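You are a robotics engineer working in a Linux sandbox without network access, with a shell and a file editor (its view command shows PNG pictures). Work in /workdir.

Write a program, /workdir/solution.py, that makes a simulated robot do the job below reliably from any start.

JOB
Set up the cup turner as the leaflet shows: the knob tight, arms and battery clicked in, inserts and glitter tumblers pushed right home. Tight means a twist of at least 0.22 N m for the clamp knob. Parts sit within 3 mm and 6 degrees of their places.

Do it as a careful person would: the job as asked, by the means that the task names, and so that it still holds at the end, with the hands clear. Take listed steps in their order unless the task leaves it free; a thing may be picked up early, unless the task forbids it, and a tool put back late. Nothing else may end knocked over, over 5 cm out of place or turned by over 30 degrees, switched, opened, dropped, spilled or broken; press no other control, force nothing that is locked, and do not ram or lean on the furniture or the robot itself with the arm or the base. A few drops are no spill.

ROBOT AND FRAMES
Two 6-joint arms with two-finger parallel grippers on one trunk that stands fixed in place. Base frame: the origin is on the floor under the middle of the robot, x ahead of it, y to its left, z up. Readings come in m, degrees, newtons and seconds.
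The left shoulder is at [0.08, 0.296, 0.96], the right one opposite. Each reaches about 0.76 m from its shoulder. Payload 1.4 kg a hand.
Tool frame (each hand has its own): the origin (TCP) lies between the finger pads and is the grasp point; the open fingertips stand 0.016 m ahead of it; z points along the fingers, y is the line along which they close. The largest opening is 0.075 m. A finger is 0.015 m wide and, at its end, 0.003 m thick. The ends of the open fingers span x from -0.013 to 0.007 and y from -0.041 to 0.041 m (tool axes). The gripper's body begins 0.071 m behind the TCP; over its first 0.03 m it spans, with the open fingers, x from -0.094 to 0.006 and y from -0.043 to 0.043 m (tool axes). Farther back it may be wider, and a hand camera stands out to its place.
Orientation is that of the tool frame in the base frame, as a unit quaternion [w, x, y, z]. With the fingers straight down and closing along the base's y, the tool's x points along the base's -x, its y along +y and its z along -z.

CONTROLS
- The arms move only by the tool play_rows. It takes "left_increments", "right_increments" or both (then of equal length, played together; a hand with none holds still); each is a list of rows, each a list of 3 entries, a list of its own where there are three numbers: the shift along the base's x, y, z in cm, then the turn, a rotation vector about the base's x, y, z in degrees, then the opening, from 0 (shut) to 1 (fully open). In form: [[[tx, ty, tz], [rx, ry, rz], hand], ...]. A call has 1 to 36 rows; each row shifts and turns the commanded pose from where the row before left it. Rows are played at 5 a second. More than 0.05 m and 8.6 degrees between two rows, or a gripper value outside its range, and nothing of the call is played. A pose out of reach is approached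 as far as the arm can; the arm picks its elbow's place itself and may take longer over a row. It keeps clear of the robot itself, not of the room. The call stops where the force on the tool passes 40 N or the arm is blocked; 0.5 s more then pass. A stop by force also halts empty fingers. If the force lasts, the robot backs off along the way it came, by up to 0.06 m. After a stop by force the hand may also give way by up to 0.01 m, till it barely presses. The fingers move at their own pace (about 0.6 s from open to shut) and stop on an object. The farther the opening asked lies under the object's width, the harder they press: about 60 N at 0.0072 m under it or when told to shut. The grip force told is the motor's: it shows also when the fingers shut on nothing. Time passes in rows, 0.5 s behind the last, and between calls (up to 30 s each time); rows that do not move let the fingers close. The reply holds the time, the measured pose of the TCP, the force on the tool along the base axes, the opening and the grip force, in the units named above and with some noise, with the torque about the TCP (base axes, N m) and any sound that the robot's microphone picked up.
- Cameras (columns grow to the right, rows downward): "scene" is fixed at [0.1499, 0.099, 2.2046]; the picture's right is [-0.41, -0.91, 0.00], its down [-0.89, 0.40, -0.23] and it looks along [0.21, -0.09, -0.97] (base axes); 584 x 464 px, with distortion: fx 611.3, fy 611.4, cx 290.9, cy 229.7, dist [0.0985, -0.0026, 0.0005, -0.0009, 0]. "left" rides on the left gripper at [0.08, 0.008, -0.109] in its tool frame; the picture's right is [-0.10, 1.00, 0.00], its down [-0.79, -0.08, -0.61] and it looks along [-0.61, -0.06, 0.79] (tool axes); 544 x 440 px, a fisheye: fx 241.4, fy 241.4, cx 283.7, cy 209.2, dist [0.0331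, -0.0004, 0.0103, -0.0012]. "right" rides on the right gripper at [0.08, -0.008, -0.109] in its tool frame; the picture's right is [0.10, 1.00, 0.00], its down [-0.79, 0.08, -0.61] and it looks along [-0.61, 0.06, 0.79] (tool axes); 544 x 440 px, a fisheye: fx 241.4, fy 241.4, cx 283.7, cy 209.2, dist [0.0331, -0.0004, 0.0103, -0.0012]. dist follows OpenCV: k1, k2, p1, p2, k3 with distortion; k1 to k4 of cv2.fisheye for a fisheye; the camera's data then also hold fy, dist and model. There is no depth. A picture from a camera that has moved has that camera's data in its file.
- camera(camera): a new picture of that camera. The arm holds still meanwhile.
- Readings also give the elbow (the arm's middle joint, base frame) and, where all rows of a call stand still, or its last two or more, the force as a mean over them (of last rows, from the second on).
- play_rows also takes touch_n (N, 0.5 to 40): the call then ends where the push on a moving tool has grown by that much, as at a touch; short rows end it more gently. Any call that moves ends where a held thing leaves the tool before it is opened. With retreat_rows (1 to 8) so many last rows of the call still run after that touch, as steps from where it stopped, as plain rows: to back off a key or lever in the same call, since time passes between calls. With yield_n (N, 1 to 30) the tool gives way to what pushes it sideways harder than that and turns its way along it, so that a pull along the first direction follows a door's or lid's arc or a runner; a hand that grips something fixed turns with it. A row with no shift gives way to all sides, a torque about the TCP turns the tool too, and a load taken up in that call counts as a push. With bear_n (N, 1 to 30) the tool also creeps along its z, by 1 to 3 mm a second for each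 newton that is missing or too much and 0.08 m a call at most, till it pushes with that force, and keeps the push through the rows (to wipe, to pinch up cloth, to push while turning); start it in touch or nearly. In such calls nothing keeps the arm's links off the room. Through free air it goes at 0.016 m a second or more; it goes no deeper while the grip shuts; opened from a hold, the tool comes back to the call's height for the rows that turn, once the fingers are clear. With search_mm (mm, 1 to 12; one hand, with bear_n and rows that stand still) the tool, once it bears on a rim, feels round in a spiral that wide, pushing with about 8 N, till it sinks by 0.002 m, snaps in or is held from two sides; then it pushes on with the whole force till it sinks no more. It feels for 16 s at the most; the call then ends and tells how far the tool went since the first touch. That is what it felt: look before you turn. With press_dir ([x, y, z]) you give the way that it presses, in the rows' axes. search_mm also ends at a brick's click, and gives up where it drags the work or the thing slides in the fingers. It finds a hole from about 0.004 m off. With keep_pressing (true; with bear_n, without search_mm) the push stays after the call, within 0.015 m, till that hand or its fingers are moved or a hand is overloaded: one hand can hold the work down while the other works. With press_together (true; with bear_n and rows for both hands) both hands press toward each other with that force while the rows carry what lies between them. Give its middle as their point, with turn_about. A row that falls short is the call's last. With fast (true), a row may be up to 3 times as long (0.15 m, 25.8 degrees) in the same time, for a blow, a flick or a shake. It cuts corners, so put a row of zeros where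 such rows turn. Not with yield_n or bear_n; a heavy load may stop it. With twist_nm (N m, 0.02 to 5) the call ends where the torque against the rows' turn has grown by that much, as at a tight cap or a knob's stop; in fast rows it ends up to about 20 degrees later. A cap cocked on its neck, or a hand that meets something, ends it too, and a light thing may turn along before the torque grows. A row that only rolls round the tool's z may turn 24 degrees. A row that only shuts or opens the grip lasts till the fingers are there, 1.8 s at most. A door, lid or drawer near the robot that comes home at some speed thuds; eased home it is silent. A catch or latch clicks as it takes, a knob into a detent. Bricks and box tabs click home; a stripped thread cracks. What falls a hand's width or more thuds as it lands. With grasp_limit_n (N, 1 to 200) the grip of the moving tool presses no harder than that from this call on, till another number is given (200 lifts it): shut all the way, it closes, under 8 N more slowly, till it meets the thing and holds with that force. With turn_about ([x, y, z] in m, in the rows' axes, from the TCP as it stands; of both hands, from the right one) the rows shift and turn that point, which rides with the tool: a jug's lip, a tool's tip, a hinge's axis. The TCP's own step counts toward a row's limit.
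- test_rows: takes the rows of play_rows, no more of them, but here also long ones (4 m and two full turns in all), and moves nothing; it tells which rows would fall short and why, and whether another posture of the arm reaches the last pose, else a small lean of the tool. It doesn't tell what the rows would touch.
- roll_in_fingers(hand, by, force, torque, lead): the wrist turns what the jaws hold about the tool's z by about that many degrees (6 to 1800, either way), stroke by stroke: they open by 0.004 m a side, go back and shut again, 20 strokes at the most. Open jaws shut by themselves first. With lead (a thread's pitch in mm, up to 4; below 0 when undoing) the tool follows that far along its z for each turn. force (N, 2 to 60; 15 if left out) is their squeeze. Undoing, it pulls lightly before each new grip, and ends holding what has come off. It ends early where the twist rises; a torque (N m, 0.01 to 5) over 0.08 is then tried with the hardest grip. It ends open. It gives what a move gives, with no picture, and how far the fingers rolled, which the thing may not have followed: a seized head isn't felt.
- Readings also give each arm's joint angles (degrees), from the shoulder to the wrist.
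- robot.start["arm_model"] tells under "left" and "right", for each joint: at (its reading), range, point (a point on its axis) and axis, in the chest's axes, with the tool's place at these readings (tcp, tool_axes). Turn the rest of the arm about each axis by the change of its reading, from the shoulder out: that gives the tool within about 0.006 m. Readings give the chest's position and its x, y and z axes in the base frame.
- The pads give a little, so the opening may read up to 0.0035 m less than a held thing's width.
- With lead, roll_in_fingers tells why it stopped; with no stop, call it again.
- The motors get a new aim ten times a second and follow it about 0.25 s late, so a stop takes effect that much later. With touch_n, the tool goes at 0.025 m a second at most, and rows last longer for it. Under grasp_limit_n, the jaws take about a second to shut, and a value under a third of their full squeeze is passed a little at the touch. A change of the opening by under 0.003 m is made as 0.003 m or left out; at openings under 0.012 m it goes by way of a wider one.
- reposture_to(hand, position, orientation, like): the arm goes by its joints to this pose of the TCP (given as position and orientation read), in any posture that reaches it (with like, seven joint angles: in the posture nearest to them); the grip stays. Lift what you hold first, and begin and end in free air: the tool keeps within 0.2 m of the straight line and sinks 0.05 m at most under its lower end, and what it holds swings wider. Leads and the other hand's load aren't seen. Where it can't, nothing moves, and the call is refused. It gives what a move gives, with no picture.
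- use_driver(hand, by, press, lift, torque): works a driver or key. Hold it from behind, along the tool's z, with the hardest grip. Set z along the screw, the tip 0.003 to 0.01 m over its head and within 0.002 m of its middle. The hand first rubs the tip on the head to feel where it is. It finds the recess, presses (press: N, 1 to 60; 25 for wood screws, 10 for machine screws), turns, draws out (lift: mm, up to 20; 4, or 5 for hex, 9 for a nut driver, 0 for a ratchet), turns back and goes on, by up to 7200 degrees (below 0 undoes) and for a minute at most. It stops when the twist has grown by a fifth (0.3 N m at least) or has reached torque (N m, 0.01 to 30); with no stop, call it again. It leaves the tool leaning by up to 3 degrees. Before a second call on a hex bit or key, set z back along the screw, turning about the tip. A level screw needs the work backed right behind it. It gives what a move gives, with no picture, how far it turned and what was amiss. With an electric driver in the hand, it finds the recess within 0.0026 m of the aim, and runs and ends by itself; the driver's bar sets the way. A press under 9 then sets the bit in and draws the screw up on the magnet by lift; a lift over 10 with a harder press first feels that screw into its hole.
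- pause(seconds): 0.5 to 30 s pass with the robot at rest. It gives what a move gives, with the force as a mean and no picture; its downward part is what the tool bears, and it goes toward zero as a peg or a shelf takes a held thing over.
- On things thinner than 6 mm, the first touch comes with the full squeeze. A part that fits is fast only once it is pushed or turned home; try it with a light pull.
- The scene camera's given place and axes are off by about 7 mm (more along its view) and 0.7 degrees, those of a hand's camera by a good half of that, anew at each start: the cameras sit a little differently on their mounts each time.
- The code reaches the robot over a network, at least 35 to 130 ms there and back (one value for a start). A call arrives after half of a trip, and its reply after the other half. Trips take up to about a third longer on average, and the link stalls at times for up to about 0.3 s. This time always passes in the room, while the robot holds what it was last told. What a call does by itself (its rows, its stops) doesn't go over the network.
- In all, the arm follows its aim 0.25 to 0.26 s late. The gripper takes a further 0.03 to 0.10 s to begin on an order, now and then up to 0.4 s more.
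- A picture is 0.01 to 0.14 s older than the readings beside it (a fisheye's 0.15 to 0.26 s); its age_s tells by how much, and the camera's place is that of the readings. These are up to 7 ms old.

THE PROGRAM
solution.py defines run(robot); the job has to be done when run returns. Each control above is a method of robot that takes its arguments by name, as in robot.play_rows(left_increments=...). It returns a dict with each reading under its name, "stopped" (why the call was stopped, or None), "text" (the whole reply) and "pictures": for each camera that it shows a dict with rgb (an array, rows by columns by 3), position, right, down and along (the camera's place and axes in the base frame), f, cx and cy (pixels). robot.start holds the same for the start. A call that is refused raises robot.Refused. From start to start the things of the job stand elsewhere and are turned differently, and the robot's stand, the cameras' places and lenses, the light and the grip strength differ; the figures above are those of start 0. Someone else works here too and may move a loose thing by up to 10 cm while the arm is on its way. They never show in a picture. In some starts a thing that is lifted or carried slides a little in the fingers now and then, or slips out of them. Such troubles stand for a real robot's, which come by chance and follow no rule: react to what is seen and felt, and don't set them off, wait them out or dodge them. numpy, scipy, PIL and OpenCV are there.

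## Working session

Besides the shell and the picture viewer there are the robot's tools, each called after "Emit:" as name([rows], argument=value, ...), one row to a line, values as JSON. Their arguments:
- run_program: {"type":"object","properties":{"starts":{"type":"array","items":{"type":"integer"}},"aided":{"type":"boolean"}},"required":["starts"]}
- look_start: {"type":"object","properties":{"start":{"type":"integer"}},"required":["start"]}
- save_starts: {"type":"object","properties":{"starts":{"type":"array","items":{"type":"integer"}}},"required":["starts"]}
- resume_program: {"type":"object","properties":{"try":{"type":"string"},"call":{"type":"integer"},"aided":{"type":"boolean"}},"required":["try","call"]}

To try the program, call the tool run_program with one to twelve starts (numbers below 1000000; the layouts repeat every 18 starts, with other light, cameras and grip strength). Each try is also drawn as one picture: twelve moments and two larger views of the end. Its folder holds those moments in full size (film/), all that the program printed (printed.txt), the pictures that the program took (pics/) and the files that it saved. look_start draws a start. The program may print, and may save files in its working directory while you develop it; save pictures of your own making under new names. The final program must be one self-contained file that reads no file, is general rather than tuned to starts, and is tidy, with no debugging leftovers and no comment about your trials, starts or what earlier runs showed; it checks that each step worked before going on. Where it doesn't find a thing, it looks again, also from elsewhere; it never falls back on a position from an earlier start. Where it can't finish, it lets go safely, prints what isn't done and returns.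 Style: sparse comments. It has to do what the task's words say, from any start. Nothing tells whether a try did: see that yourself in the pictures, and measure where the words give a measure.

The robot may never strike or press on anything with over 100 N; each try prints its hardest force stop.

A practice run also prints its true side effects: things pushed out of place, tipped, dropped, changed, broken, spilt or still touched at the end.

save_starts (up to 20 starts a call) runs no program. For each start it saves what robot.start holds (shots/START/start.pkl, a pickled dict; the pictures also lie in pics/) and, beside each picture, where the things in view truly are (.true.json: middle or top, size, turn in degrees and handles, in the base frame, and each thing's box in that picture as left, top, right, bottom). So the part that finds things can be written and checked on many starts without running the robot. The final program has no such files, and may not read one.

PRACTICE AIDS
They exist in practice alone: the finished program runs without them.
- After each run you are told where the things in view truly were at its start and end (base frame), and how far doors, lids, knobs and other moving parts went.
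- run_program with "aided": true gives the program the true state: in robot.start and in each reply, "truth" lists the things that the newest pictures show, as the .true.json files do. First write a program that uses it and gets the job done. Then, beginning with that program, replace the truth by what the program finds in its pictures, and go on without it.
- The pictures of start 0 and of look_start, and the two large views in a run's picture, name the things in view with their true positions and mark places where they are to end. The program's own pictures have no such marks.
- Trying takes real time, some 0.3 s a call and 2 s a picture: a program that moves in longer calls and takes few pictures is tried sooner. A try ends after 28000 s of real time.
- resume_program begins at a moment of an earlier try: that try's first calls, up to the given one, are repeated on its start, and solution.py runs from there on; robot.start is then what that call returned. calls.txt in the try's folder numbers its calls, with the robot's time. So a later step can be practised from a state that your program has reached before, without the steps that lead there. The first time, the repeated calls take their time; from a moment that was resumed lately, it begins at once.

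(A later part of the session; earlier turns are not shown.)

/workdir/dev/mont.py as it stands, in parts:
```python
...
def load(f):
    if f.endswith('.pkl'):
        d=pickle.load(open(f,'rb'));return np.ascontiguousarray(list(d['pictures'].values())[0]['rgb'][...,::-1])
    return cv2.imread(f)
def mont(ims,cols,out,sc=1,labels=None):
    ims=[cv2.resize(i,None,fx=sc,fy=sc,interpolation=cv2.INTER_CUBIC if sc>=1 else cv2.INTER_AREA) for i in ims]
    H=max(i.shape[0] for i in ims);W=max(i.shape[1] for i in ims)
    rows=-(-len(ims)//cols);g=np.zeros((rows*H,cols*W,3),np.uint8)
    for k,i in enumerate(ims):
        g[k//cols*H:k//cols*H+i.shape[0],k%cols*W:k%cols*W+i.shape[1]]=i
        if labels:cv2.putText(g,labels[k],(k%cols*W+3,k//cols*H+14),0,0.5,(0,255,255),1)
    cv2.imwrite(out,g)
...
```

```bash
cd /workdir; cat dev/p2_view.py dev/p3_hand.py; cat dev/dbg.py dev/mk.sh dev/mont.py
```

```text
# ---------------------------------------------------------------- pictures

def camera_pose(picture):
    axes = np.array([picture["right"], picture["down"], picture["along"]], float).T
    return pose(picture["position"], Rotation.from_matrix(axes).as_matrix())


class View:
    """A picture of a hand's fisheye camera; T is the camera's pose in the room."""

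    def __init__(self, picture, T):
        self.rgb = np.asarray(picture["rgb"], np.float32) / 255
        self.smooth = cv2.GaussianBlur(self.rgb, (0, 0), 0.7)
        self.focal = np.array([picture["f"], picture.get("fy", picture["f"])], float)
        self.middle = np.array([picture["cx"], picture["cy"]], float)
        self.dist = np.asarray(picture["dist"], float)[:4]
        self.T = T
        self.own = []

    def bend(self, angle):
        return angle * (1 + angle ** 2 * np.polyval(self.dist[::-1], angle ** 2))

    def pixels(self, local):
        r = np.maximum(np.hypot(local[..., 0], local[..., 1]), 1e-9)
        return local[..., :2] * (self.bend(np.arctan2(r, local[..., 2])) / r)[..., None] * self.focal + self.middle

    def project(self, points):
        return self.pixels(apply(inv(self.T), points))

    def rays(self, uv):
        xy = (uv - self.middle) / self.focal
        angles = np.linspace(0, 1.6, 400)
        angle = np.interp(norm(xy, axis=-1), self.bend(angles), angles)[..., None]
        return np.concatenate([unit(xy) * np.sin(angle), np.cos(angle)], -1) @ self.T[:3, :3].T

    def inside(self, uv, margin=3):
        h, w = self.rgb.shape[:2]
        return ((uv[..., 0] > margin) & (uv[..., 0] < w - 1 - margin) & (uv[..., 1] > margin)
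                & (uv[..., 1] < h - 1 - margin) & (norm((uv - self.middle) / self.focal, axis=-1) < 1.14))

    def sample(self, uv):
        uv = uv.astype(np.float32)
        return cv2.remap(self.smooth, uv[..., 0], uv[..., 1], cv2.INTER_LINEAR, borderMode=cv2.BORDER_REPLICATE)


def shade(material, normal):
    return ALBEDO[material] * (0.72 + 0.28 * normal[:, 2:])


class Edges:
    """The visible edge points of some parts in a view, with how well the picture fits across each."""

    def __init__(self, view, parts, scene, reach, spacing=2.5):
        self.view, self.parts, self.reach = view, parts, reach
        eye = view.T[:3, 3]
        found = [part.shape.edges(apply(inv(part.T), eye)) for part in parts]
        who = np.concatenate([np.full(len(p), k) for k, (p, _) in enumerate(found)])
        index = np.concatenate([np.arange(len(p)) for p, _ in found])
        local = np.vstack([p for p, _ in found])
        points = np.vstack([apply(part.T, p) for part, (p, _) in zip(parts, found)])
        tangents = np.vstack([t @ part.T[:3, :3].T for part, (_, t) in zip(parts, found)])
        uv = view.project(points)
        along = view.project(points + tangents * MM) - uv
        distance = norm(points - eye, axis=1)
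        keep = np.nonzero(view.inside(uv) & (norm(along, axis=1) * distance > 0.25 * MM * view.focal[0]))[0]
        scene = list(scene) + view.own
        depth = cast(scene, eye, unit(points[keep] - eye))[0]
        keep = keep[depth > distance[keep] - 0.8 * MM]
        cell = np.c_[np.floor(uv[keep] / spacing), np.round(heading(along[keep].T) / 45) % 4]
        keep = keep[np.unique(cell, axis=0, return_index=True)[1]]
        normal = unit(along[keep])[:, ::-1] * (1, -1)
        sides = [cast(scene, eye, view.rays(uv[keep] + s * 1.3 * normal)) for s in (-1, 1)]
        (d0, w0, m0, n0), (d1, w1, m1, n1) = sides
        with np.errstate(invalid="ignore"):
            jump = np.abs(d0 - d1) > 8 * MM
        crease = (m0 == m1) & (((n0 * n1).sum(1) < 0.7) | jump)
        ours = np.array([any(p is q for q in parts) for p in scene] + [False])
        hidden = ((d0 < distance[keep] - 4 * MM) & ~ours[w0]) | ((d1 < distance[keep] - 4 * MM) & ~ours[w1])
        good = ((m0 != m1) | crease) & ~hidden
        keep = keep[good]
        self.who, self.index, self.local = who[keep], index[keep], local[keep]
        self.uv, self.normal = uv[keep], normal[good]
        self.sides = np.c_[m0, m1][good]
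        self.expected = (shade(m1, n1) - shade(m0, n0))[good]
        self.count = len(keep)
        if self.count:
            self.score()

    def score(self):
        steps = np.arange(-self.reach - 1, self.reach + 1.01, 0.5)
        uv = self.uv[:, None] + steps[:, None] * self.normal[:, None]
        along = 1.0 * self.normal[:, None, ::-1] * (1, -1)
        colour = (self.view.sample(uv) + self.view.sample(uv + along) + self.view.sample(uv - along)) / 3
        change = colour[:, 4:] - colour[:, :-4]
        same = self.sides[:, 0] == self.sides[:, 1]
        vague = same | np.isin(self.sides, [MATERIAL["none"], MATERIAL["metal"]]).any(1)
        size = norm(self.expected, axis=1)
        matched = (change * unit(self.expected)[:, None]).sum(2)
        strength = norm(change, axis=2)
        signed = np.maximum(matched, 0) ** 2 / (strength + 1e-6)
        self.response = np.where((vague | (size < 0.12))[:, None], strength, signed)
        self.response *= self.view.inside(uv[:, 2:-2], 1)
        needed = np.clip(0.22 * size, 0.04, 0.2)[:, None]
        self.weight = np.where(same, 0.35, np.where(vague, 0.5, 1.0))
        self.fit = self.response ** 2 / (self.response ** 2 + needed ** 2)
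        self.steps = steps[2:-2]
        r = self.response
        self.peak = np.zeros_like(r, bool)
        self.peak[:, 1:-1] = (r[:, 1:-1] >= r[:, :-2]) & (r[:, 1:-1] > r[:, 2:]) & (self.fit[:, 1:-1] > 0.12)
        self.peak &= r > 0.5 * maximum_filter1d(r, 9, axis=1)
        self.place = np.tile(self.steps, (self.count, 1))
        bend = np.minimum(r[:, :-2] - 2 * r[:, 1:-1] + r[:, 2:], -1e-9)
        self.place[:, 1:-1] += np.clip(0.25 * (r[:, :-2] - r[:, 2:]) / bend, -0.25, 0.25)

    def linearise(self):
        """Where the points now lie across their edges, and how that changes with the camera and the parts."""
        T = np.array([inv(self.view.T) @ part.T for part in self.parts])[self.who]
        local = np.einsum("nij,nj->ni", T[:, :3, :3], self.local) + T[:, :3, 3]
        uv = self.view.pixels(local)
        slope = np.stack([((self.view.pixels(local + 1e-5 * e) - uv) * self.normal).sum(1) for e in np.eye(3)], 1) / 1e-5
        in_part = np.einsum("nji,nj->ni", T[:, :3, :3], slope)
        at = ((uv - self.uv) * self.normal).sum(1)
        return at, -np.c_[slope, np.cross(local, slope)], np.c_[in_part, np.cross(self.local, in_part)]

    def match(self, at, width):
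        """Offset to the likeliest picture edge, and its weight."""
        off = self.place - at[:, None]
        likely = np.where(self.peak, self.fit * np.exp(-0.5 * (off / width) ** 2), 0)
        best = likely.argmax(1)[:, None]
        return np.take_along_axis(off, best, 1)[:, 0], np.take_along_axis(likely, best, 1)[:, 0] * self.weight

    def quality(self, which=slice(None)):
        """The share of the edge points that the picture bears out."""
        if not self.count:
            return 0.0
        weight = self.match(self.linearise()[0], 1.0)[1]
        return weight[which].sum() / max(self.weight[which].sum(), 1e-9)

    def search(self, at, slope, sigma, seed=0):
        """The step within about the spread sigma that lays most edge points on picture edges."""
        rng = np.random.default_rng(seed)
        pick = rng.permutation(self.count)[:450]
        slope, at = slope[pick] @ sigma, at[pick]
        ridge = (self.fit * self.peak * self.weight[:, None])[pick]
        rows = np.arange(len(pick))[:, None]
        gain = np.linalg.svd(slope / np.sqrt(len(pick)), full_matrices=False)
        axes, pixels = gain[2], gain[1]
        tries = rng.normal(size=(1500, 6)) * 1.2
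        tries[0] = 0
        width = max(0.22 * pixels[0], 1.0)
        for _ in range(6):
            table = maximum_filter1d(ridge, 2 * int(width) + 1, axis=1)
            table = gaussian_filter1d(table, width, axis=1, mode="constant")
            table[:, [0, -1]] = 0
            cell = np.clip(np.rint((at[:, None] + slope @ tries.T + self.reach) * 2), 0, table.shape[1] - 1)
            value = table[rows, cell.astype(int)].sum(0) / self.weight[pick].sum() - 0.004 * (tries ** 2).sum(1)
            best = tries[np.argsort(-value)[:25]]
            noise = rng.normal(size=(500, 6)) * np.minimum(width / np.maximum(pixels, 1e-6), 0.6) @ axes
            tries = np.vstack([best, best[rng.integers(0, 25, 500) * rng.integers(0, 2, 500)] + noise])
            width = max(width * 0.65, 1.0)
        return sigma @ best[0]


PIXEL_NOISE = 1.2


def adjust(edge_sets, free, widths=(2.5, 1.8, 1.3, 1.0, 1.0)):
    """Fit views and parts to the edges. free: {view or part: (prior pose, spread in its own axes)}."""
    things = list(free)
    column = {thing: slice(6 * k, 6 * k + 6) for k, thing in enumerate(things)}
    prior = block_diag(*(np.linalg.inv(free[t][1] @ free[t][1].T + 1e-12 * np.eye(6)) for t in things))
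    for width in widths:
        H = prior.copy()
        g = -prior @ np.concatenate([log6(inv(free[t][0]) @ t.T) for t in things])
        for edges in (e for e in edge_sets if e.count):
            at, by_view, by_part = edges.linearise()
            off, weight = edges.match(at, width)
            J = np.zeros((edges.count, len(prior)))
            if edges.view in column:
                J[:, column[edges.view]] = by_view
            for k, part in enumerate(edges.parts):
                if part in column:
                    J[edges.who == k, column[part]] = by_part[edges.who == k]
            weight = weight / PIXEL_NOISE ** 2
            H += J.T @ (J * weight[:, None])
            g += J.T @ (weight * off)
        step = np.linalg.solve(H, g)
        for thing in things:
            thing.T = thing.T @ exp6(step[column[thing]])
    cover = np.linalg.inv(H)
    return {thing: cover[column[thing], column[thing]] for thing in things}


def locate(view, thing, parts, scene, sigma, tries=2):
    """Search for the pose of the view (among fixed parts) or of one part; gives the quality of the fit."""
    start = thing.T.copy()
    for k in range(tries):
        edges = Edges(view, parts, scene, 4)
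        if edges.count < 8:
            return 0.0
        slope = edges.linearise()[1 if thing is view else 2]
        scale = sigma * (1.0 if k == 0 else 0.3)
        edges.reach = int(np.clip(2.5 * np.percentile(norm(slope @ scale, axis=1), 80), 4, 45))
        edges.score()
        thing.T = thing.T @ exp6(edges.search(np.zeros(edges.count), slope, scale))
        adjust([edges], {thing: (start, sigma)}, (2.0, 1.5))
    edges = Edges(view, parts, scene, 4)
    adjust([edges], {thing: (start, sigma)}, (1.5, 1.2, 1.0))
    return edges.quality()


# ---------------------------------------------------------------- the arms

FULL_WIDTH = 0.075
DOWN = pose(R=np.diag([-1.0, 1.0, -1.0]))


class Trouble(Exception):
    pass


def spin(axis, angles):
    K = np.cross(np.eye(3), axis)
    a = np.asarray(angles)[..., None, None]
    return np.eye(3) + np.sin(a) * K + (1 - np.cos(a)) * K @ K


def angle_about(axis, a, b):
    return np.arctan2(np.cross(a, b) @ axis, (a * b).sum(-1) - (a @ axis) * (b @ axis))


class Linkage:
    """Forward and inverse kinematics of one arm, from the robot's own description."""

    def __init__(self, start, side):
        model, used = start["arm_model"][side], [0, 1, 3, 4, 5, 6]
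        chest = pose(start["chest position"], np.array(start["chest axes"], float).T)
        self.at, self.range = (np.array(model[k], float)[used] * DEG for k in ("at", "range"))
        self.points = apply(chest, np.array(model["point"], float)[used])
        self.axes = unit(np.array(model["axis"], float)[used] @ chest[:3, :3].T)
        self.tool = chest @ pose(model["tcp"], Rotation.from_matrix(np.array(model["tool_axes"]).T).as_matrix())
        self.wrist = self.points[5] + self.axes[5] * ((self.points[4] - self.points[5]) @ self.axes[5])

    def forward(self, q):
        """The tool's pose, and a point on and the direction of each joint's axis."""
        T, points, axes = np.eye(4), [], []
        for point, axis, angle in zip(self.points, self.axes, q - self.at):
            points.append(apply(T, point))
            axes.append(T[:3, :3] @ axis)
            R = rot(axis * angle)
            T = T @ pose(point - R @ point, R)
        return T @ self.tool, np.array(points), np.array(axes)

    def inverse(self, T):
        """Joint angles for one pose or many, and their least distance (degrees) from a limit."""
        P, A = self.points, self.axes
        D = T @ inv(self.tool)
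        wrist = D[..., :3, :3] @ self.wrist + D[..., :3, 3] - P[0]
        swing = angle_about(A[0], self.wrist - P[0], wrist)
        back = spin(A[0], -swing)
        R, wrist = back @ D[..., :3, :3], (back @ wrist[..., None])[..., 0] + P[0]
        last = R @ A[5]
        a, b = A[1] @ A[5], A[1] @ np.cross(A[4], A[5])
        side = np.arctan2(b, a) - np.sign(b) * np.arccos(np.clip(last @ A[1] / np.hypot(a, b), -1, 1))
        pitch = angle_about(A[1], spin(A[4], side) @ A[5], last)
        rest = np.swapaxes(spin(A[1], pitch) @ spin(A[4], side), -1, -2) @ R
        roll = angle_about(A[5], A[4], rest @ A[4])
        reach = wrist - spin(A[1], pitch) @ (self.wrist - P[3]) - P[1]
        upper, lower, reach = (v - A[1] * (v @ A[1])[..., None] for v in (P[2] - P[1], P[3] - P[2], reach))
        bent = angle_about(A[1], upper, lower)
        cosine = ((reach ** 2).sum(-1) - upper @ upper - lower @ lower) / (2 * norm(upper) * norm(lower))
        elbow = np.sign(bent) * np.arccos(np.clip(cosine, -1, 1)) - bent
        shoulder = angle_about(A[1], upper + spin(A[1], elbow) @ lower, reach)
        q = wrap(self.at + np.stack([swing, shoulder, elbow, pitch - shoulder - elbow, side, roll], -1), 2 * np.pi)
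        room = np.minimum(q - self.range[:, 0], self.range[:, 1] - q).min(-1) / DEG
        return q, np.where(np.abs(cosine) < 1, room, -90.0)


class Calibration:
    """A Kalman filter for where the tool truly is, against where the motors say it is."""

    SPREAD = np.r_[[0.6 * DEG, 0.6 * DEG, 0.6 * DEG, 2 * DEG, 1.5 * DEG, 0.5 * DEG], [0.02 * DEG] * 2, [0.05 * DEG] * 4,
                   [3 * MM] * 3, 0.4 * DEG, 0.4 * DEG, 2.5 * DEG, [3 * MM] * 3, 0.2 * DEG, 0.2 * DEG, 0.6 * DEG]
    LOCAL = np.r_[[0.7 * MM] * 3, [0.18 * DEG] * 3]

    def __init__(self, linkage):
        self.linkage = linkage
        self.state = np.zeros(30)
        self.state[8:10] = 0.1 * DEG
        self.cover = np.diag(np.r_[self.SPREAD, self.LOCAL] ** 2)
        self.anchor = linkage.tool

    def memory(self, read):
        distance, angle = gap(read, self.anchor)
        return np.exp(-distance / 0.15 - angle / 60)

    def basis(self, read, memory):
        _, P, A = self.linkage.forward(self.linkage.inverse(read)[0])
        p, R = read[:3, 3], read[:3, :3]
        J = np.vstack([np.cross(A, p - P).T, A.T])
        masses = ((1, 12, (P[1] + P[2]) / 2), (2, 10, (P[2] + P[3]) / 2), (3, 6, (P[3] + P[4]) / 2), (5, 8, P[5] + 0.04 * R[:, 2]))
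        load = [sum(w * np.cross(EZ, c - P[j]) @ A[j] for last, w, c in masses if j <= last) for j in range(6)]
        room = np.block([[np.eye(3), np.cross(np.eye(3), p - (0.45, 0, 0.8)).T], [np.zeros((3, 3)), np.eye(3)]])
        return np.hstack([J, J * load, block_diag(R, R), room, memory * np.eye(6)])

    def error(self, read):
        return self.basis(read, self.memory(read)) @ self.state

    def true(self, read):
        e = self.error(read)
        return pose(read[:3, 3] + e[:3], rot(e[3:]) @ read[:3, :3])

    def reading(self, true):
        read = true
        for _ in range(3):
            e = self.error(read)
            read = pose(true[:3, 3] - e[:3], rot(-e[3:]) @ true[:3, :3])
        return read

    def doubt(self, read):
        """The spread of the true pose, in the tool's axes."""
        memory = self.memory(read)
        B = block_diag(read[:3, :3].T, read[:3, :3].T) @ self.basis(read, memory)
        return np.linalg.cholesky(B @ self.cover @ B.T + np.diag(self.LOCAL ** 2) * (1.3 - memory ** 2))

    def learn(self, read, true, cover):
        fade = np.r_[np.ones(24), np.full(6, min(self.memory(read), 0.85))]
        self.state, self.anchor = self.state * fade, read
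        self.cover = self.cover * np.outer(fade, fade) + np.diag(np.r_[np.zeros(24), self.LOCAL ** 2] * (1 - fade ** 2))
        B, R = self.basis(read, 1.0), block_diag(true[:3, :3], true[:3, :3])
        gain = self.cover @ B.T @ np.linalg.inv(B @ self.cover @ B.T + R @ cover @ R.T)
        self.state = self.state + gain @ (np.r_[true[:3, 3] - read[:3, 3], rotvec(true @ inv(read))] - B @ self.state)
        self.cover = self.cover - gain @ B @ self.cover


class Link:
    """The line to the robot; keeps the newest readings."""

    def __init__(self, robot):
        self.robot, self.last = robot, robot.start

    def call(self, name, **arguments):
        reply = getattr(self.robot, name)(**arguments)
        if "left_position" in reply:
            self.last = reply
        return reply


class Hand:
    """One arm. Poses given to it are true poses in the room; aim is its command in the motors' terms."""

    def __init__(self, link, side):
        self.link, self.side = link, side
        self.linkage = Linkage(link.last, side)
        self.calibration = Calibration(self.linkage)
        self.told_mount = inv(self.linkage.tool) @ camera_pose(link.last["pictures"][side])
        self.mount = self.told_mount
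        self.aim = self.read
        self.opening = min(self.width / FULL_WIDTH, 1.0)
        self.held, self.grip, self.held_width = None, None, None

    @property
    def read(self):
        w, x, y, z = self.link.last[self.side + "_orientation"]
        return pose(self.link.last[self.side + "_position"], Rotation.from_quat([x, y, z, w]).as_matrix())

    @property
    def T(self):
        return self.calibration.true(self.read)

    @property
    def width(self):
        return self.link.last[self.side + "_width"]

    @property
    def force(self):
        return np.array(self.link.last[self.side + "_ft_force"], float)

    def play(self, aims, rest=0, **options):
        """Run through these commanded poses, one row each."""
        aims = list(aims) + [aims[-1] if len(aims) else self.aim] * rest
        for first in range(0, len(aims), 36):
            batch = [self.aim] + aims[first:first + 36]
            rows = [[((b - a)[:3, 3] * 100).tolist(), (rotvec(b @ inv(a)) / DEG).tolist(), float(self.opening)]
                    for a, b in zip(batch, batch[1:])]
            reply = self.link.call("play_rows", **{self.side + "_increments": rows}, **options)
            self.aim = self.read if reply["stopped"] or "bear_n" in options or "yield_n" in options else batch[-1]
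            if reply["stopped"]:
                break
        if self.held:
            self.held.T = self.T @ self.grip
        return reply

    def rows_along(self, path, speed):
        """Poses along a path of commanded poses, at speed (m per row), gentle at both ends."""
        path = [self.aim] + list(path)
        lengths = [max(d / speed, a / min(7.5, speed * 400)) for d, a in map(gap, path, path[1:])]
        marks = np.r_[0, np.cumsum(lengths) + 1e-9 * np.arange(1, len(path))]
        pace = np.ones(int(np.ceil(marks[-1] + 1.2)) if marks[-1] > 1 else 1)
        pace[[0, -1]] = 0.4
        aims = []
        for s in np.cumsum(pace) / pace.sum() * marks[-1]:
            k = min(np.searchsorted(marks, s), len(path) - 1)
            aims.append(blend(path[k - 1], path[k], (s - marks[k - 1]) / (marks[k] - marks[k - 1])))
        return aims

    def go(self, *path, speed=0.03, rest=0, **options):
        return self.play(self.rows_along([self.calibration.reading(T) for T in path], speed), rest, **options)

    def settle(self, T, tolerance=0.6, free=None, tries=7):
        """Nudge the command until the joints' friction leaves the tool at T; errors along free count little."""
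        for k in range(tries + 1):
            now = self.T
            error, twist = T[:3, 3] - now[:3, 3], rotvec(T @ inv(now))
            across = error if free is None else error - 0.75 * free * (error @ free)
            if k == tries or (norm(across) < tolerance * MM * (1 + 0.08 * k) and norm(twist) < 0.9 * DEG):
                break
            step = 0.7 * error * min(1, 8 * MM / norm(error))
            twist = 0.7 * twist * min(1, 4 * DEG / norm(twist)) * (norm(twist) > 0.45 * DEG)
            self.play([pose(self.aim[:3, 3] + step, rot(twist) @ self.aim[:3, :3])])
        return norm(across) / MM

    def jaws(self, width, **options):
        self.opening = float(np.clip(width / FULL_WIDTH, 0, 1))
        return self.play([self.aim], **options)

    def picture(self):
        picture = self.link.call("camera", camera=self.side)["pictures"][self.side]
        read = camera_pose(picture) @ inv(self.told_mount)
        view = View(picture, self.calibration.true(read) @ self.mount)
        view.hand, view.read, view.width = self, read, self.width
        return view

    def find_mount(self, views):
        """Measure where the camera sits on the hand from the outlines of the fingers."""
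        backdrop, sigma = new_part("backdrop", np.eye(4)), spread(3.0, 0.25)
        fingers = [gripper_parts(np.eye(4), view.width) for view in views]
        camera = copy.copy(views[0])
        camera.T, camera.own = self.told_mount, []
        locate(camera, camera, fingers[0][:2], fingers[0] + [backdrop], sigma)
        edge_sets = []
        for view, parts in zip(views, fingers):
            camera.smooth = view.smooth
            edge_sets.append(Edges(camera, parts[:2], parts + [backdrop], 4))
            edge_sets[-1].weight[edge_sets[-1].sides[:, 0] == edge_sets[-1].sides[:, 1]] = 0
        adjust(edge_sets, {camera: (self.told_mount, sigma)})
        self.mount = camera.T

import pickle,json,glob,os,sys,time
sys.path.insert(0,'/workdir/dev')
from mont import mont
def truth_parts(things,S):
    P=[];board=None
    for t in things:
        c=np.array(t['centre']);n=t['name'];Y=turn(EZ,t['yaw']+90)
        if n=='turner base':P.append(Part('base',S['base'],pose([c[0],c[1],0.748])@Y))
        elif n=='work board':P.append(Part('board',S['board'],pose([c[0],c[1],0.748])@Y));P.append(Part('table',S['table'],pose([c[0],c[1],0.748])@Y))
        elif n=='cup rest':P.append(Part('rest',S['rest'],pose([c[0],c[1],0.748])@Y))
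        elif n=='turner motor':P.append(Part('motor',S['motor'],pose(c)@Y))
        elif n=='turner arm':P.append(Part('arm',S['arm'],pose(c)@Y))
        elif n=='cup insert':P.append(Part('insert',S['insert'],pose(c)@Y))
        elif n=='glitter tumbler':k='blue' if c[1]>0.1 else 'red';P.append(Part(k,S[k],pose(c)@Y))
        elif n=='clamp bar':P.append(Part('bar',S['bar'],pose(c)@Y))
        elif n=='drip pan':P.append(Part('pan',S['pan'],pose(c)@Y))
        elif n=='clamp knob' and t['tilt']<20:P.append(Part('knob',S['knob'],pose(c)@Y))
        elif n=='battery pack':P.append(Part('battery',S['battery'],pose(c)@turn(EZ,t['yaw']+BY)@turn(EX,-90)))
    return P
BY=-90
def start_truth(i):
    th={}
    for c in ['scene','left','right']:
        for t in json.load(open(f'/workdir/shots/{i%18}/pics/000_{c}.true.json'))['things']:
            th.setdefault((t['name'],tuple(t['centre'])),t)
    return list(th.values())
def tool_pose(rep,h):
    q=rep[h+'_orientation'];return pose(rep[h+'_position'],Rotation.from_quat([q[1],q[2],q[3],q[0]]).as_matrix())
def draw(view,parts,scene,sc=3,crop=None,flip=True):
    im=cv2.resize((view.rgb[...,::-1]*255).astype(np.uint8),None,fx=sc,fy=sc,interpolation=cv2.INTER_CUBIC)
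    e=Edges(view,parts,scene,4)
    if e.count:
        off,w=e.match(np.zeros(e.count),1.0)
        for (u,v),ww in zip(e.uv,w/e.weight):
            cv2.circle(im,(int(((u+.5)*sc-.5)*8),int(((v+.5)*sc-.5)*8)),9 if sc>=3 else 6,(0,255,0) if ww>0.25 else (0,0,255),-1,cv2.LINE_AA,3)
    if crop:im=im[int(crop[1]*sc):int(crop[3]*sc),int(crop[0]*sc):int(crop[2]*sc)]
    return np.ascontiguousarray(im[::-1,::-1]) if flip else im
def mount_of(i,h):
    s=pickle.load(open(f'/workdir/shots/{i}/start.pkl','rb'))
    return inv(tool_pose(s,h))@camera_pose(s['pictures'][h])
#!/bin/bash
cat "$@" > /workdir/solution.py
import sys,cv2,numpy as np,pickle
def load(f):
    if f.endswith('.pkl'):
        d=pickle.load(open(f,'rb'));return np.ascontiguousarray(list(d['pictures'].values())[0]['rgb'][...,::-1])
    return cv2.imread(f)
def mont(ims,cols,out,sc=1,labels=None):
    ims=[cv2.resize(i,None,fx=sc,fy=sc,interpolation=cv2.INTER_CUBIC if sc>=1 else cv2.INTER_AREA) for i in ims]
    H=max(i.shape[0] for i in ims);W=max(i.shape[1] for i in ims)
    rows=-(-len(ims)//cols);g=np.zeros((rows*H,cols*W,3),np.uint8)
    for k,i in enumerate(ims):
        g[k//cols*H:k//cols*H+i.shape[0],k%cols*W:k%cols*W+i.shape[1]]=i
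        if labels:cv2.putText(g,labels[k],(k%cols*W+3,k//cols*H+14),0,0.5,(0,255,255),1)
    cv2.imwrite(out,g)
if __name__=='__main__':
    out,cols,sc=sys.argv[1],int(sys.argv[2]),float(sys.argv[3])
    mont([load(f) for f in sys.argv[4:]],cols,out,sc,[f.split('/')[-1] for f in sys.argv[4:]])
```

View /workdir/start0/pics/000_scene.png

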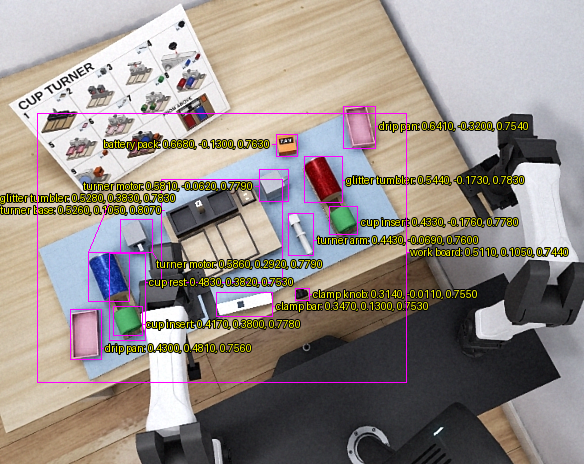

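```bash
cd /workdir; cat tmp/e4.py; cat dev/xlib.py; cat tmp/tab.py; python3 tmp/tab.py | head -80; ls pics start0 start0/pics runs/005_start2 | head -80
```

```text
def run(robot):
    x=X(robot);h='left';rng=np.random.default_rng(0);out=[]
    def rows(L):
        rep=robot.play_rows(left_increments=[[list(np.array(d)*100),list(w),1] for d,w in L]);x.last=rep
        return np.array(rep[h+'_position'])
    Z=np.zeros(3)
    for trial in range(6):
      for method in ['plain','dither','spiral','slow']:
        p=np.array([0.48,0.12,0.93])+rng.uniform(-0.04,0.04,3)*[1,1,.5];R=ry(-20)@DOWN
        x.go(h,p,R,hold=1);c=p.copy();cur=x.pose(h)[0];E=[(cur-p)*1e3]
        for it in range(5):
            e=p-cur
            if method=='plain':
                c=c+e*0.7;cur=rows([(e*0.7,Z)])
            elif method=='slow':
                c=c+e*0.7;cur=rows([(e*0.7/4,Z)]*4+[(Z,Z)]*4)
            elif method=='dither':
                d=e*(0.7 if it else 0);c=c+d;u=np.array([1,1,1])*0.001
                pts=[a*u for a in (0,4,-3.2,2.4,-1.8,1.2,-0.6,0)]
                cur=rows([(d,Z)]+[(b-a,Z) for a,b in zip(pts,pts[1:])])
            else:
                d=e*(0.7 if it else 0);c=c+d;u=np.array([1,1,1])*0.001
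                pts=[a*u for a in (0,4,4,-3,-3,2,2,-1.4,-1.4,0.8,0.8,0)]
                cur=rows([(d,Z)]+[(b-a,Z) for a,b in zip(pts,pts[1:])])
            E.append((cur-p)*1e3)
        x.cmd[h]=(c,R);out.append((method,np.array(E)))
    # slow ramps
    ramps={}
    for ax in range(3):
        x.go(h,[0.48,0.12,0.93],R,hold=1);L=[];c=x.cmd[h][0].copy()
        for s in [1]*14+[-1]*20:
            d=np.eye(3)[ax]*0.0004*s;c=c+d;L.append(np.r_[c,rows([(d,Z)]),x.last['left_ft_force']])
        x.cmd[h]=(c,R);ramps[ax]=np.array(L)
    pickle.dump((out,ramps),open('o.pkl','wb'))
import pickle,time
_f=open('log.txt','w')
def LOG(*a): print(*a,file=_f,flush=True)
class X:
    def __init__(s,robot):
        s.r=robot; s.last=robot.start; s.n=0
        s.cmd={h:s.pose(h) for h in('left','right')}
        s.op={h:min(1,s.last[h+'_width']/0.075) for h in('left','right')}
        s.log=[]
    def pose(s,h): return np.array(s.last[h+'_position']),quat2R(s.last[h+'_orientation'])
    def note(s,tag,h,rep):
        s.last=rep
        p,R=s.pose(h);cp,cR=s.cmd[h]
        LOG(tag,h,'t',rep['t'],'p',p,'err mm',np.round((p-cp)*1000,1),'deg',np.round(np.degrees(Rot.from_matrix(R@cR.T).as_rotvec()),1),'F',rep[h+'_ft_force'],'T',rep[h+'_torque'],'w',rep[h+'_width'],'gf',rep[h+'_grip_force'],'stop',rep['stopped'],'pics',list(rep.get('pictures',{})))
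    def go(s,h,p=None,R=None,op=None,step=0.04,ang=7,hold=0,**kw):
        cp,cR=s.cmd[h]
        p=cp if p is None else np.array(p,float);R=cR if R is None else R
        if op is not None:s.op[h]=op
        w=np.degrees(Rot.from_matrix(R@cR.T).as_rotvec());d=p-cp
        n=int(max(1,np.ceil(np.linalg.norm(d)/step),np.ceil(np.linalg.norm(w)/ang)))
        rows=[[list(d/n*100),list(w/n),s.op[h]]]*n+[[[0,0,0],[0,0,0],s.op[h]]]*hold
        s.cmd[h]=(p,R)
        for i in range(0,len(rows),36):
            rep=s.r.play_rows(**{h+'_increments':rows[i:i+36]},**kw)
            s.note('go',h,rep)
        return rep
    def pic(s,c,tag):
        rep=s.r.camera(camera=c)
        s.last=rep
        pickle.dump(dict(rep),open('%s.pkl'%tag,'wb'))
        return rep
def look_pose(side,target,dist,elev,yaw):
    """tool pose whose camera is dist from target, at that elevation, target 22 deg above picture centre"""
    pitch=90-elev-37.5+25
    R=rz(yaw)@ry(-pitch)@DOWN
    c=np.array(target)-dist*(rz(yaw)@np.array([np.cos(np.radians(elev)),0,-np.sin(np.radians(elev))]))
    return c-R@np.array([0.08,0.008 if side=='left' else -0.008,-0.109]),R
def things(rep,name):
    return [t for t in rep['truth'] if t['name']==name]
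import json,pickle,numpy as np
for i in range(18):
    th={}
    for c in ['scene','left','right']:
        for t in json.load(open(f'shots/{i}/pics/000_{c}.true.json'))['things']:
            k=(t['name'],tuple(t['centre']))
            if k not in th: th[k]=t
    b=[t for k,t in th.items() if k[0]=='turner base']
    w=[t for k,t in th.items() if k[0]=='work board']
    s=pickle.load(open(f'shots/{i}/start.pkl','rb'))
    if not w:
        ins=[t for k,t in th.items() if k[0]=='turner arm']
        yaw=ins[0]['yaw']; a=np.radians(yaw+90)
        c=np.mean([t['centre'] for t in ins],0)+0.073*np.array([np.cos(a),np.sin(a),0])
        w=[dict(centre=list(c.round(3)),yaw=yaw,foot_top_z=[0,ins[0]['foot_top_z'][0]])]
    print('start',i,'board',np.array(w[0]['centre']),w[0]['yaw'],'base',b[0]['centre'] if b else None,b[0]['yaw'] if b else None, 'L',s['left_position'],'R',s['right_position'],'cam',s['pictures']['scene']['position'])
    c=np.array(w[0]['centre']);a=np.radians(w[0]['yaw']+90)
    R=np.array([[np.cos(a),np.sin(a)],[-np.sin(a),np.cos(a)]])
    out=[]
    for k,t in sorted(th.items()):
        if k[0] in('work board',): continue
        p=R@(np.array(t['centre'][:2])-c[:2])
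        if k[0] in ('cup insert','glitter tumbler','cup rest','turner arm'): continue
        out.append('%s(%.0f,%.0f,%.0f y%d t%d)'%(k[0].split()[-1],p[0]*1000,p[1]*1000,1000*(t['centre'][2]-w[0]['foot_top_z'][1]),(t['yaw']-w[0]['yaw']+180)%360-180,t['tilt']))
    if i>3:print('   ',' '.join(out))
start 0 board [0.511 0.105 0.744] -88.0 base [0.526, 0.105, 0.807] -88.0 L [0.3185, 0.2332, 0.9747] R [0.2823, -0.4336, 0.9742] cam [0.1499 0.099  2.2046]
start 1 board [0.367 0.047 0.744] -90.0 base [0.382, 0.047, 0.807] -90.0 L [0.3089, 0.1298, 0.9744] R [0.302, -0.1417, 0.9748] cam [0.1939 0.2452 1.8679]
start 2 board [0.421 0.    0.744] -88.0 base [0.427, 0.028, 0.807] -88.0 L [0.3129, 0.1163, 0.9757] R [0.2508, -0.1103, 1.0254] cam [ 0.08   -0.1687  1.7894]
start 3 board [0.513 0.016 0.744] -91.0 base [0.528, 0.016, 0.807] -91.0 L [0.2651, 0.4527, 1.0092] R [0.3033, -0.1418, 0.9746] cam [0.1873 0.2398 1.7939]
start 4 board [0.445 0.116 0.76 ] -90.0 base [0.459, 0.116, 0.807] -90.0 L [0.2016, 0.5187, 0.9751] R [0.3002, -0.392, 0.9711] cam [0.0488 0.1609 1.8176]
    pack(162,-322,15 y96 t90) bar(-160,170,5 y-4 t0) knob(-167,-26,10 y-27 t0) pan(-105,-405,8 y-136 t0) pan(39,383,8 y-38 t0) base(14,0,59 y0 t0) motor(65,-169,31 y90 t90) motor(80,185,31 y0 t90)
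start 5 board [0.41  0.027 0.76 ] -90.0 base [0.424, 0.026, 0.807] -90.0 L [0.2982, 0.1506, 0.9964] R [0.3096, -0.1248, 0.9968] cam [0.1405 0.2044 1.8833]
    pack(-140,-381,15 y88 t90) bar(-131,45,5 y0 t0) knob(-200,-104,7 y166 t90) pan(48,399,8 y69 t0) pan(91,-412,8 y119 t8) base(14,-1,59 y0 t0) motor(63,-170,31 y90 t90) motor(81,184,31 y0 t90)
start 6 board [0.466 0.135 0.76 ] -92.0 base [0.495, 0.166, 0.807] 176.0 L [0.2626, 0.294, 0.9755] R [0.3091, -0.367, 0.9724] cam [ 0.2436 -0.1018  1.852 ]
    pack(-6,-354,15 y83 t90) bar(-177,106,3 y-173 t17) knob(-195,-194,7 y2 t90) pan(-166,-46,8 y-104 t0) pan(-127,400,8 y-82 t0) base(28,32,59 y-92 t0) motor(66,-168,31 y90 t90) motor(81,186,31 y0 t90)
start 7 board [0.463 0.104 0.744] -88.0 base [0.478, 0.105, 0.807] -88.0 L [0.3051, 0.2499, 0.9742] R [0.2861, -0.4187, 0.9737] cam [0.2157 0.0367 1.8578]
    pack(-41,-417,14 y0 t85) bar(-129,46,5 y0 t0) knob(-194,-97,2 y-72 t0) pan(22,389,8 y-171 t0) pan(170,-340,8 y-120 t9) base(15,0,59 y0 t0) motor(64,-169,31 y90 t90) motor(82,184,31 y0 t90)
start 8 board [0.411 0.065 0.744] -91.0 base [0.426, 0.065, 0.807] -91.0 L [0.3005, 0.1465, 0.9746] R [0.2657, -0.0652, 0.9746] cam [ 0.1954 -0.0381  1.9266]
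    pack(143,-188,15 y107 t90) bar(-131,44,5 y0 t0) knob(-189,-133,6 y-35 t58) pan(-151,-365,8 y7 t0) pan(-74,417,8 y100 t8) base(15,0,59 y0 t0) motor(66,-169,31 y90 t90) motor(80,185,31 y0 t90)
start 9 board [0.397 0.045 0.76 ] -91.0 base [0.432, 0.08, 0.807] -176.0 L [0.3301, 0.2174, 0.9754] R [0.3171, -0.1073, 0.9758] cam [0.0258 0.8569 1.2707]
    pack(175,-282,13 y90 t110) bar(-130,45,5 y0 t0) knob(-161,-65,10 y-168 t0) pan(34,-391,8 y147 t0) pan(33,393,8 y88 t0) base(34,36,59 y-85 t0) motor(64,-171,31 y90 t90) motor(82,183,31 y0 t90)
start 10 board [ 0.517 -0.024  0.744] -90.0 base [0.532, -0.024, 0.807] -90.0 L [0.3148, 0.113, 0.9746] R [0.2453, -0.4815, 1.0121] cam [0.1936 0.1402 2.2147]
    pack(-189,-249,12 y-90 t81) bar(-130,45,5 y0 t0) knob(-120,-121,10 y165 t0) pan(-85,426,7 y-29 t7) pan(156,-353,8 y-89 t0) base(15,0,59 y0 t0) motor(64,-169,31 y90 t90) motor(81,184,31 y0 t90)
start 11 board [0.41  0.092 0.744] -90.0 base [0.442, 0.114, 0.807] 89.0 L [0.3228, 0.2277, 0.9755] R [0.2882, -0.4217, 0.9733] cam [ 0.1614 -0.0084  1.8779]
    pack(127,-200,15 y117 t90) bar(-160,35,5 y165 t0) knob(-142,-78,10 y151 t0) pan(-9,413,8 y95 t8) pan(179,-386,7 y-99 t11) base(32,22,59 y179 t0) motor(65,-169,31 y90 t90) motor(81,185,31 y0 t90)
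start 12 board [0.468 0.064 0.744] -93.0 base [0.483, 0.063, 0.807] -93.0 L [0.2998, 0.1466, 1.0224] R [0.2779, -0.4389, 0.972] cam [-0.0216  0.0307  2.1748]
    pack(138,-354,15 y105 t90) bar(-131,45,5 y0 t0) knob(-164,-63,10 y77 t0) pan(7,-380,8 y-92 t0) pan(45,416,8 y-94 t8) base(15,-0,59 y0 t0) motor(65,-169,31 y90 t90) motor(81,185,31 y0 t90)
start 13 board [0.373 0.022 0.744] -91.0 base [0.442, 0.019, 0.807] 176.0 L [0.3023, 0.1418, 1.0125] R [0.2953, -0.1551, 0.999] cam [ 0.1918 -0.2919  1.8654]
    pack(162,-316,15 y94 t90) bar(-168,88,5 y-7 t0) knob(-152,-112,10 y-71 t0) pan(5,389,8 y38 t0) pan(137,-416,8 y-11 t11) base(69,-2,59 y-93 t0) motor(66,-169,31 y90 t90) motor(80,185,31 y0 t90)
start 14 board [0.471 0.071 0.76 ] -89.0 base [0.476, 0.086, 0.807] 86.0 L [0.3403, 0.1998, 0.9755] R [0.3211, -0.0927, 0.9756] cam [0.1897 0.299  1.7766]
    pack(13,-362,15 y36 t90) bar(-163,30,5 y-18 t0) knob(-169,-137,10 y-122 t0) pan(57,400,8 y170 t0) pan(168,-180,8 y-88 t0) base(5,15,59 y175 t0) motor(64,-169,31 y90 t90) motor(82,185,31 y0 t90)
start 15 board [0.418 0.044 0.744] -89.0 base [0.433, 0.044, 0.807] -89.0 L [0.3058, 0.1367, 0.9745] R [0.3213, -0.0924, 0.9743] cam [0.0726 0.7542 1.4508]
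    pack(-176,-188,13 y-90 t96) bar(-130,44,5 y0 t0) knob(-109,-113,10 y-174 t0) pan(-35,-417,8 y92 t8) pan(23,390,8 y38 t0) base(15,-0,59 y0 t0) motor(66,-168,31 y90 t90) motor(79,186,31 y0 t90)
start 16 board [0.496 0.073 0.744] -90.0 base [0.511, 0.073, 0.807] -90.0 L [0.2947, 0.1587, 0.9748] R [0.2747, -0.4417, 1.0083] cam [0.0969 0.1074 2.2001]
    pack(140,-339,15 y107 t90) bar(-130,45,5 y0 t0) knob(-158,-127,10 y-87 t0) pan(-85,-394,8 y65 t0) pan(-80,412,8 y-147 t9) base(15,0,59 y0 t0) motor(64,-169,31 y90 t90) motor(82,184,31 y0 t90)
start 17 board [ 0.509 -0.028  0.744] -89.0 base [0.524, -0.027, 0.807] -89.0 L [0.3203, 0.0934, 0.9747] R [0.3046, -0.1371, 0.9975] cam [0.1586 0.8608 1.0823]
    pack(129,-187,15 y112 t90) bar(-132,70,5 y178 t0) knob(-182,0,2 y158 t0) pan(-115,-390,8 y-110 t0) pan(-75,407,8 y145 t0) base(15,1,59 y0 t0) motor(66,-168,31 y90 t90) motor(79,186,31 y0 t90)
pics:

runs/005_start2:
calls.txt
film
film.png
h0.pkl
h1.pkl
h2.pkl
h3.pkl
h4.pkl
left_b00.pkl
left_b01.pkl
left_b02.pkl
left_b03.pkl
left_b04.pkl
left_b05.pkl
left_b06.pkl
left_b07.pkl
left_b08.pkl
left_b09.pkl
left_b10.pkl
left_o10.pkl
left_o100.pkl
left_o25.pkl
left_o60.pkl
left_r00.pkl
left_r01.pkl
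left_r02.pkl
left_r03.pkl
left_r04.pkl
left_r05.pkl
left_r06.pkl
left_r07.pkl
left_r08.pkl
left_r09.pkl
left_r10.pkl
left_r11.pkl
left_r12.pkl
left_r13.pkl
left_r14.pkl
left_r15.pkl
log.txt
pics
printed.txt
right_b00.pkl
right_b01.pkl
right_b02.pkl
right_b03.pkl
right_b04.pkl
right_b05.pkl
right_b06.pkl
right_b07.pkl
right_b08.pkl
right_b09.pkl
right_b10.pkl
right_o10.pkl
right_o100.pkl
right_o25.pkl
right_o60.pkl
right_r00.pkl
right_r01.pkl
right_r02.pkl
right_r03.pkl
right_r04.pkl
right_r05.pkl
right_r06.pkl
right_r07.pkl
right_r08.pkl
right_r09.pkl
right_r10.pkl
right_r11.pkl
right_r12.pkl
right_r13.pkl
right_r14.pkl
right_r15.pkl
solution.py

start0:
pics
```

```bash
cd /workdir; ls shots/0 shots/0/pics; python3 - <<'E'
import sys;sys.path.insert(0,'dev')
from mont import *
mont([cv2.imread(f'shots/{i}/pics/000_scene.png') for i in range(18)],6,'tmp/a.png',0.58,[str(i) for i in range(18)])
E
cat shots/0/pics/000_scene.true.json | head -c 2500
```

```text
shots/0:
pics
start.pkl

shots/0/pics:
000_left.json
000_left.png
000_left.true.json
000_right.json
000_right.png
000_right.true.json
000_scene.json
000_scene.png
000_scene.true.json
{"time_s": 0.0, "things": [{"name": "turner base", "centre": [0.526, 0.105, 0.807], "size": [0.236, 0.19, 0.118], "yaw": -88.0, "tilt": 0, "foot_top_z": [0.748, 0.866], "box": [161, 179, 282, 282]}, {"name": "turner motor", "centre": [0.586, 0.292, 0.779], "size": [0.046, 0.062, 0.068], "yaw": -88.0, "tilt": 90, "foot_top_z": [0.748, 0.81], "box": [120, 219, 152, 252]}, {"name": "drip pan", "centre": [0.43, 0.481, 0.756], "size": [0.058, 0.104, 0.017], "yaw": -107.0, "tilt": 0, "foot_top_z": [0.748, 0.765], "box": [70, 309, 101, 359]}, {"name": "cup insert", "centre": [0.417, 0.38, 0.778], "size": [0.05, 0.05, 0.052], "yaw": -88.0, "tilt":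 90, "foot_top_z": [0.753, 0.803], "box": [113, 306, 142, 335]}, {"name": "glitter tumbler", "centre": [0.544, -0.173, 0.783], "size": [0.058, 0.058, 0.1], "yaw": -88.0, "tilt": 90, "foot_top_z": [0.754, 0.812], "box": [304, 156, 342, 202]}, {"name": "turner motor", "centre": [0.581, -0.062, 0.779], "size": [0.046, 0.062, 0.068], "yaw": 2.0, "tilt": 90, "foot_top_z": [0.748, 0.81], "box": [259, 169, 288, 201]}, {"name": "drip pan", "centre": [0.641, -0.32, 0.754], "size": [0.058, 0.104, 0.017], "yaw": -104.0, "tilt": 8, "foot_top_z": [0.74, 0.768], "box": [343, 106, 375, 148]}, {"name": "cup insert", "centre": [0.433, -0.176, 0.778], "size": [0.05, 0.05, 0.052], "yaw": -88.0, "tilt": 90, "foot_top_z": [0.753, 0.803], "box": [329, 206, 357, 234]}, {"name": "glitter tumbler", "centre": [0.528, 0.383, 0.783], "size": [0.058, 0.058, 0.1], "yaw": -88.0, "tilt": 90, "foot_top_z": [0.754, 0.812], "box": [88, 252, 129, 301]}, {"name": "clamp bar", "centre": [0.347, 0.13, 0.753], "size": [0.15, 0.028, 0.01], "yaw": -100.0, "tilt": 0, "foot_top_z": [0.748, 0.758], "box": [216, 292, 272, 316]}, {"name": "turner arm", "centre": [0.433, 0.274, 0.76], "size": [0.024, 0.024, 0.105], "yaw": -88.0, "tilt": 90, "foot_top_z": [0.748, 0.772]}, {"name": "turner arm", "centre": [0.443, -0.069, 0.76], "size": [0.024, 0.024, 0.105], "yaw": -88.0, "tilt": 90, "foot_top_z": [0.748, 0.772], "box": [288, 213, 313, 255]}, {"name": "clamp knob", "centre": [0.314, -0.011, 0.755], "size": [0.034, 0.029, 0.021], "yaw": 86.0, "tilt": 90, "foot_top_z": [0.733, 0.777], "box": [295, 288, 309, 300]}, {"name": "battery pack", "centre": [0.668, -0.13, 0.763], "size": [0.03, 0.044, 0.042], "yaw": -9.0, "tilt": 90, "foot_top_z": [0.748, 0.778], "box": [276, 134, 297, 156]}, {"name": "cup rest", "centre": [0.483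, 0.382, 0.753], "size": [0.056, 0.2, 0.011], "yaw": 
```

View /workdir/tmp/a.png

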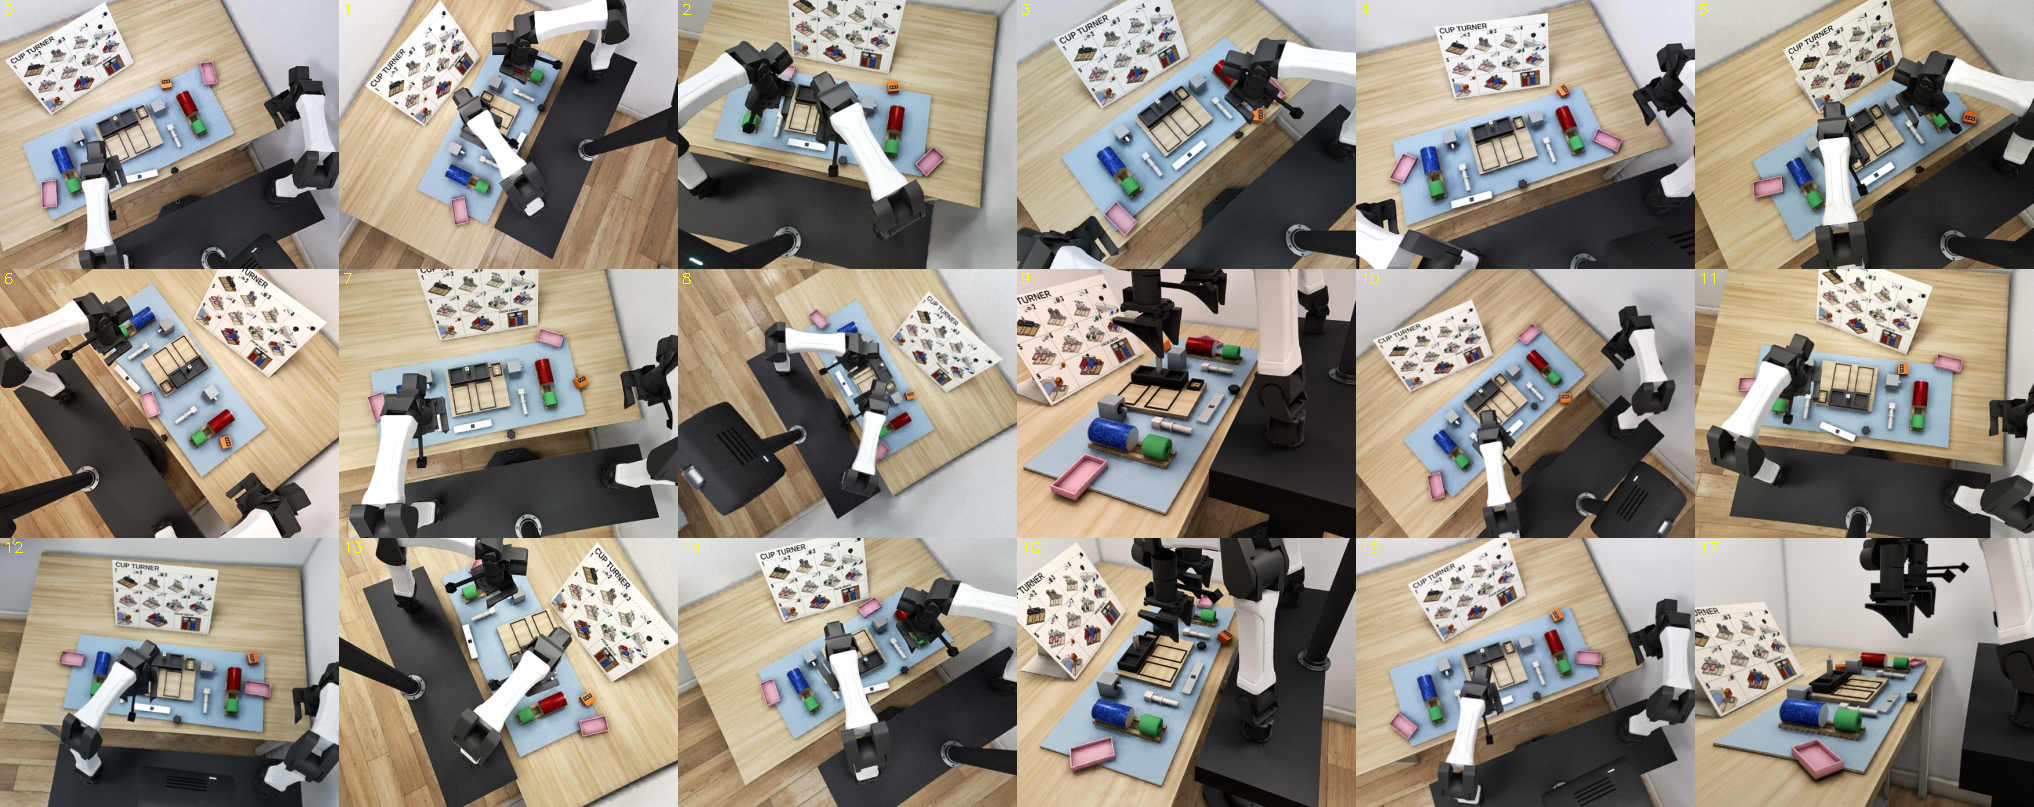

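```bash
cd /workdir; ls runs/003_start0 runs/004_start2 runs/002_start9; python3 - <<'E'
import sys,glob;sys.path.insert(0,'dev')
from mont import *
fs=sorted(glob.glob('runs/003_start0/*.pkl'))
ims=[]
for f in fs:
    try: ims.append(load(f)[::-1,::-1].copy())
    except Exception as e: print(f,e)
mont(ims,5,'tmp/a.png',0.6,[f.split('/')[-1] for f in fs])
E
```

```text
runs/002_start9:
pics

runs/003_start0:
a0.pkl
a1.pkl
a10.pkl
a2.pkl
a3.pkl
a4.pkl
a5.pkl
a6.pkl
a7.pkl
a8.pkl
a9.pkl
b0.pkl
b1.pkl
b2.pkl
b3.pkl
b4.pkl
calls.txt
film
film.png
pics
printed.txt
s0.pkl
solution.py

runs/004_start2:
calls.txt
film
film.png
g10.pkl
g11.pkl
g12.pkl
g13.pkl
g14.pkl
g16.pkl
g17.pkl
g2.pkl
g3.pkl
g5.pkl
g6.pkl
g7.pkl
g8.pkl
g9.pkl
pics
printed.txt
s.pkl
solution.py
```

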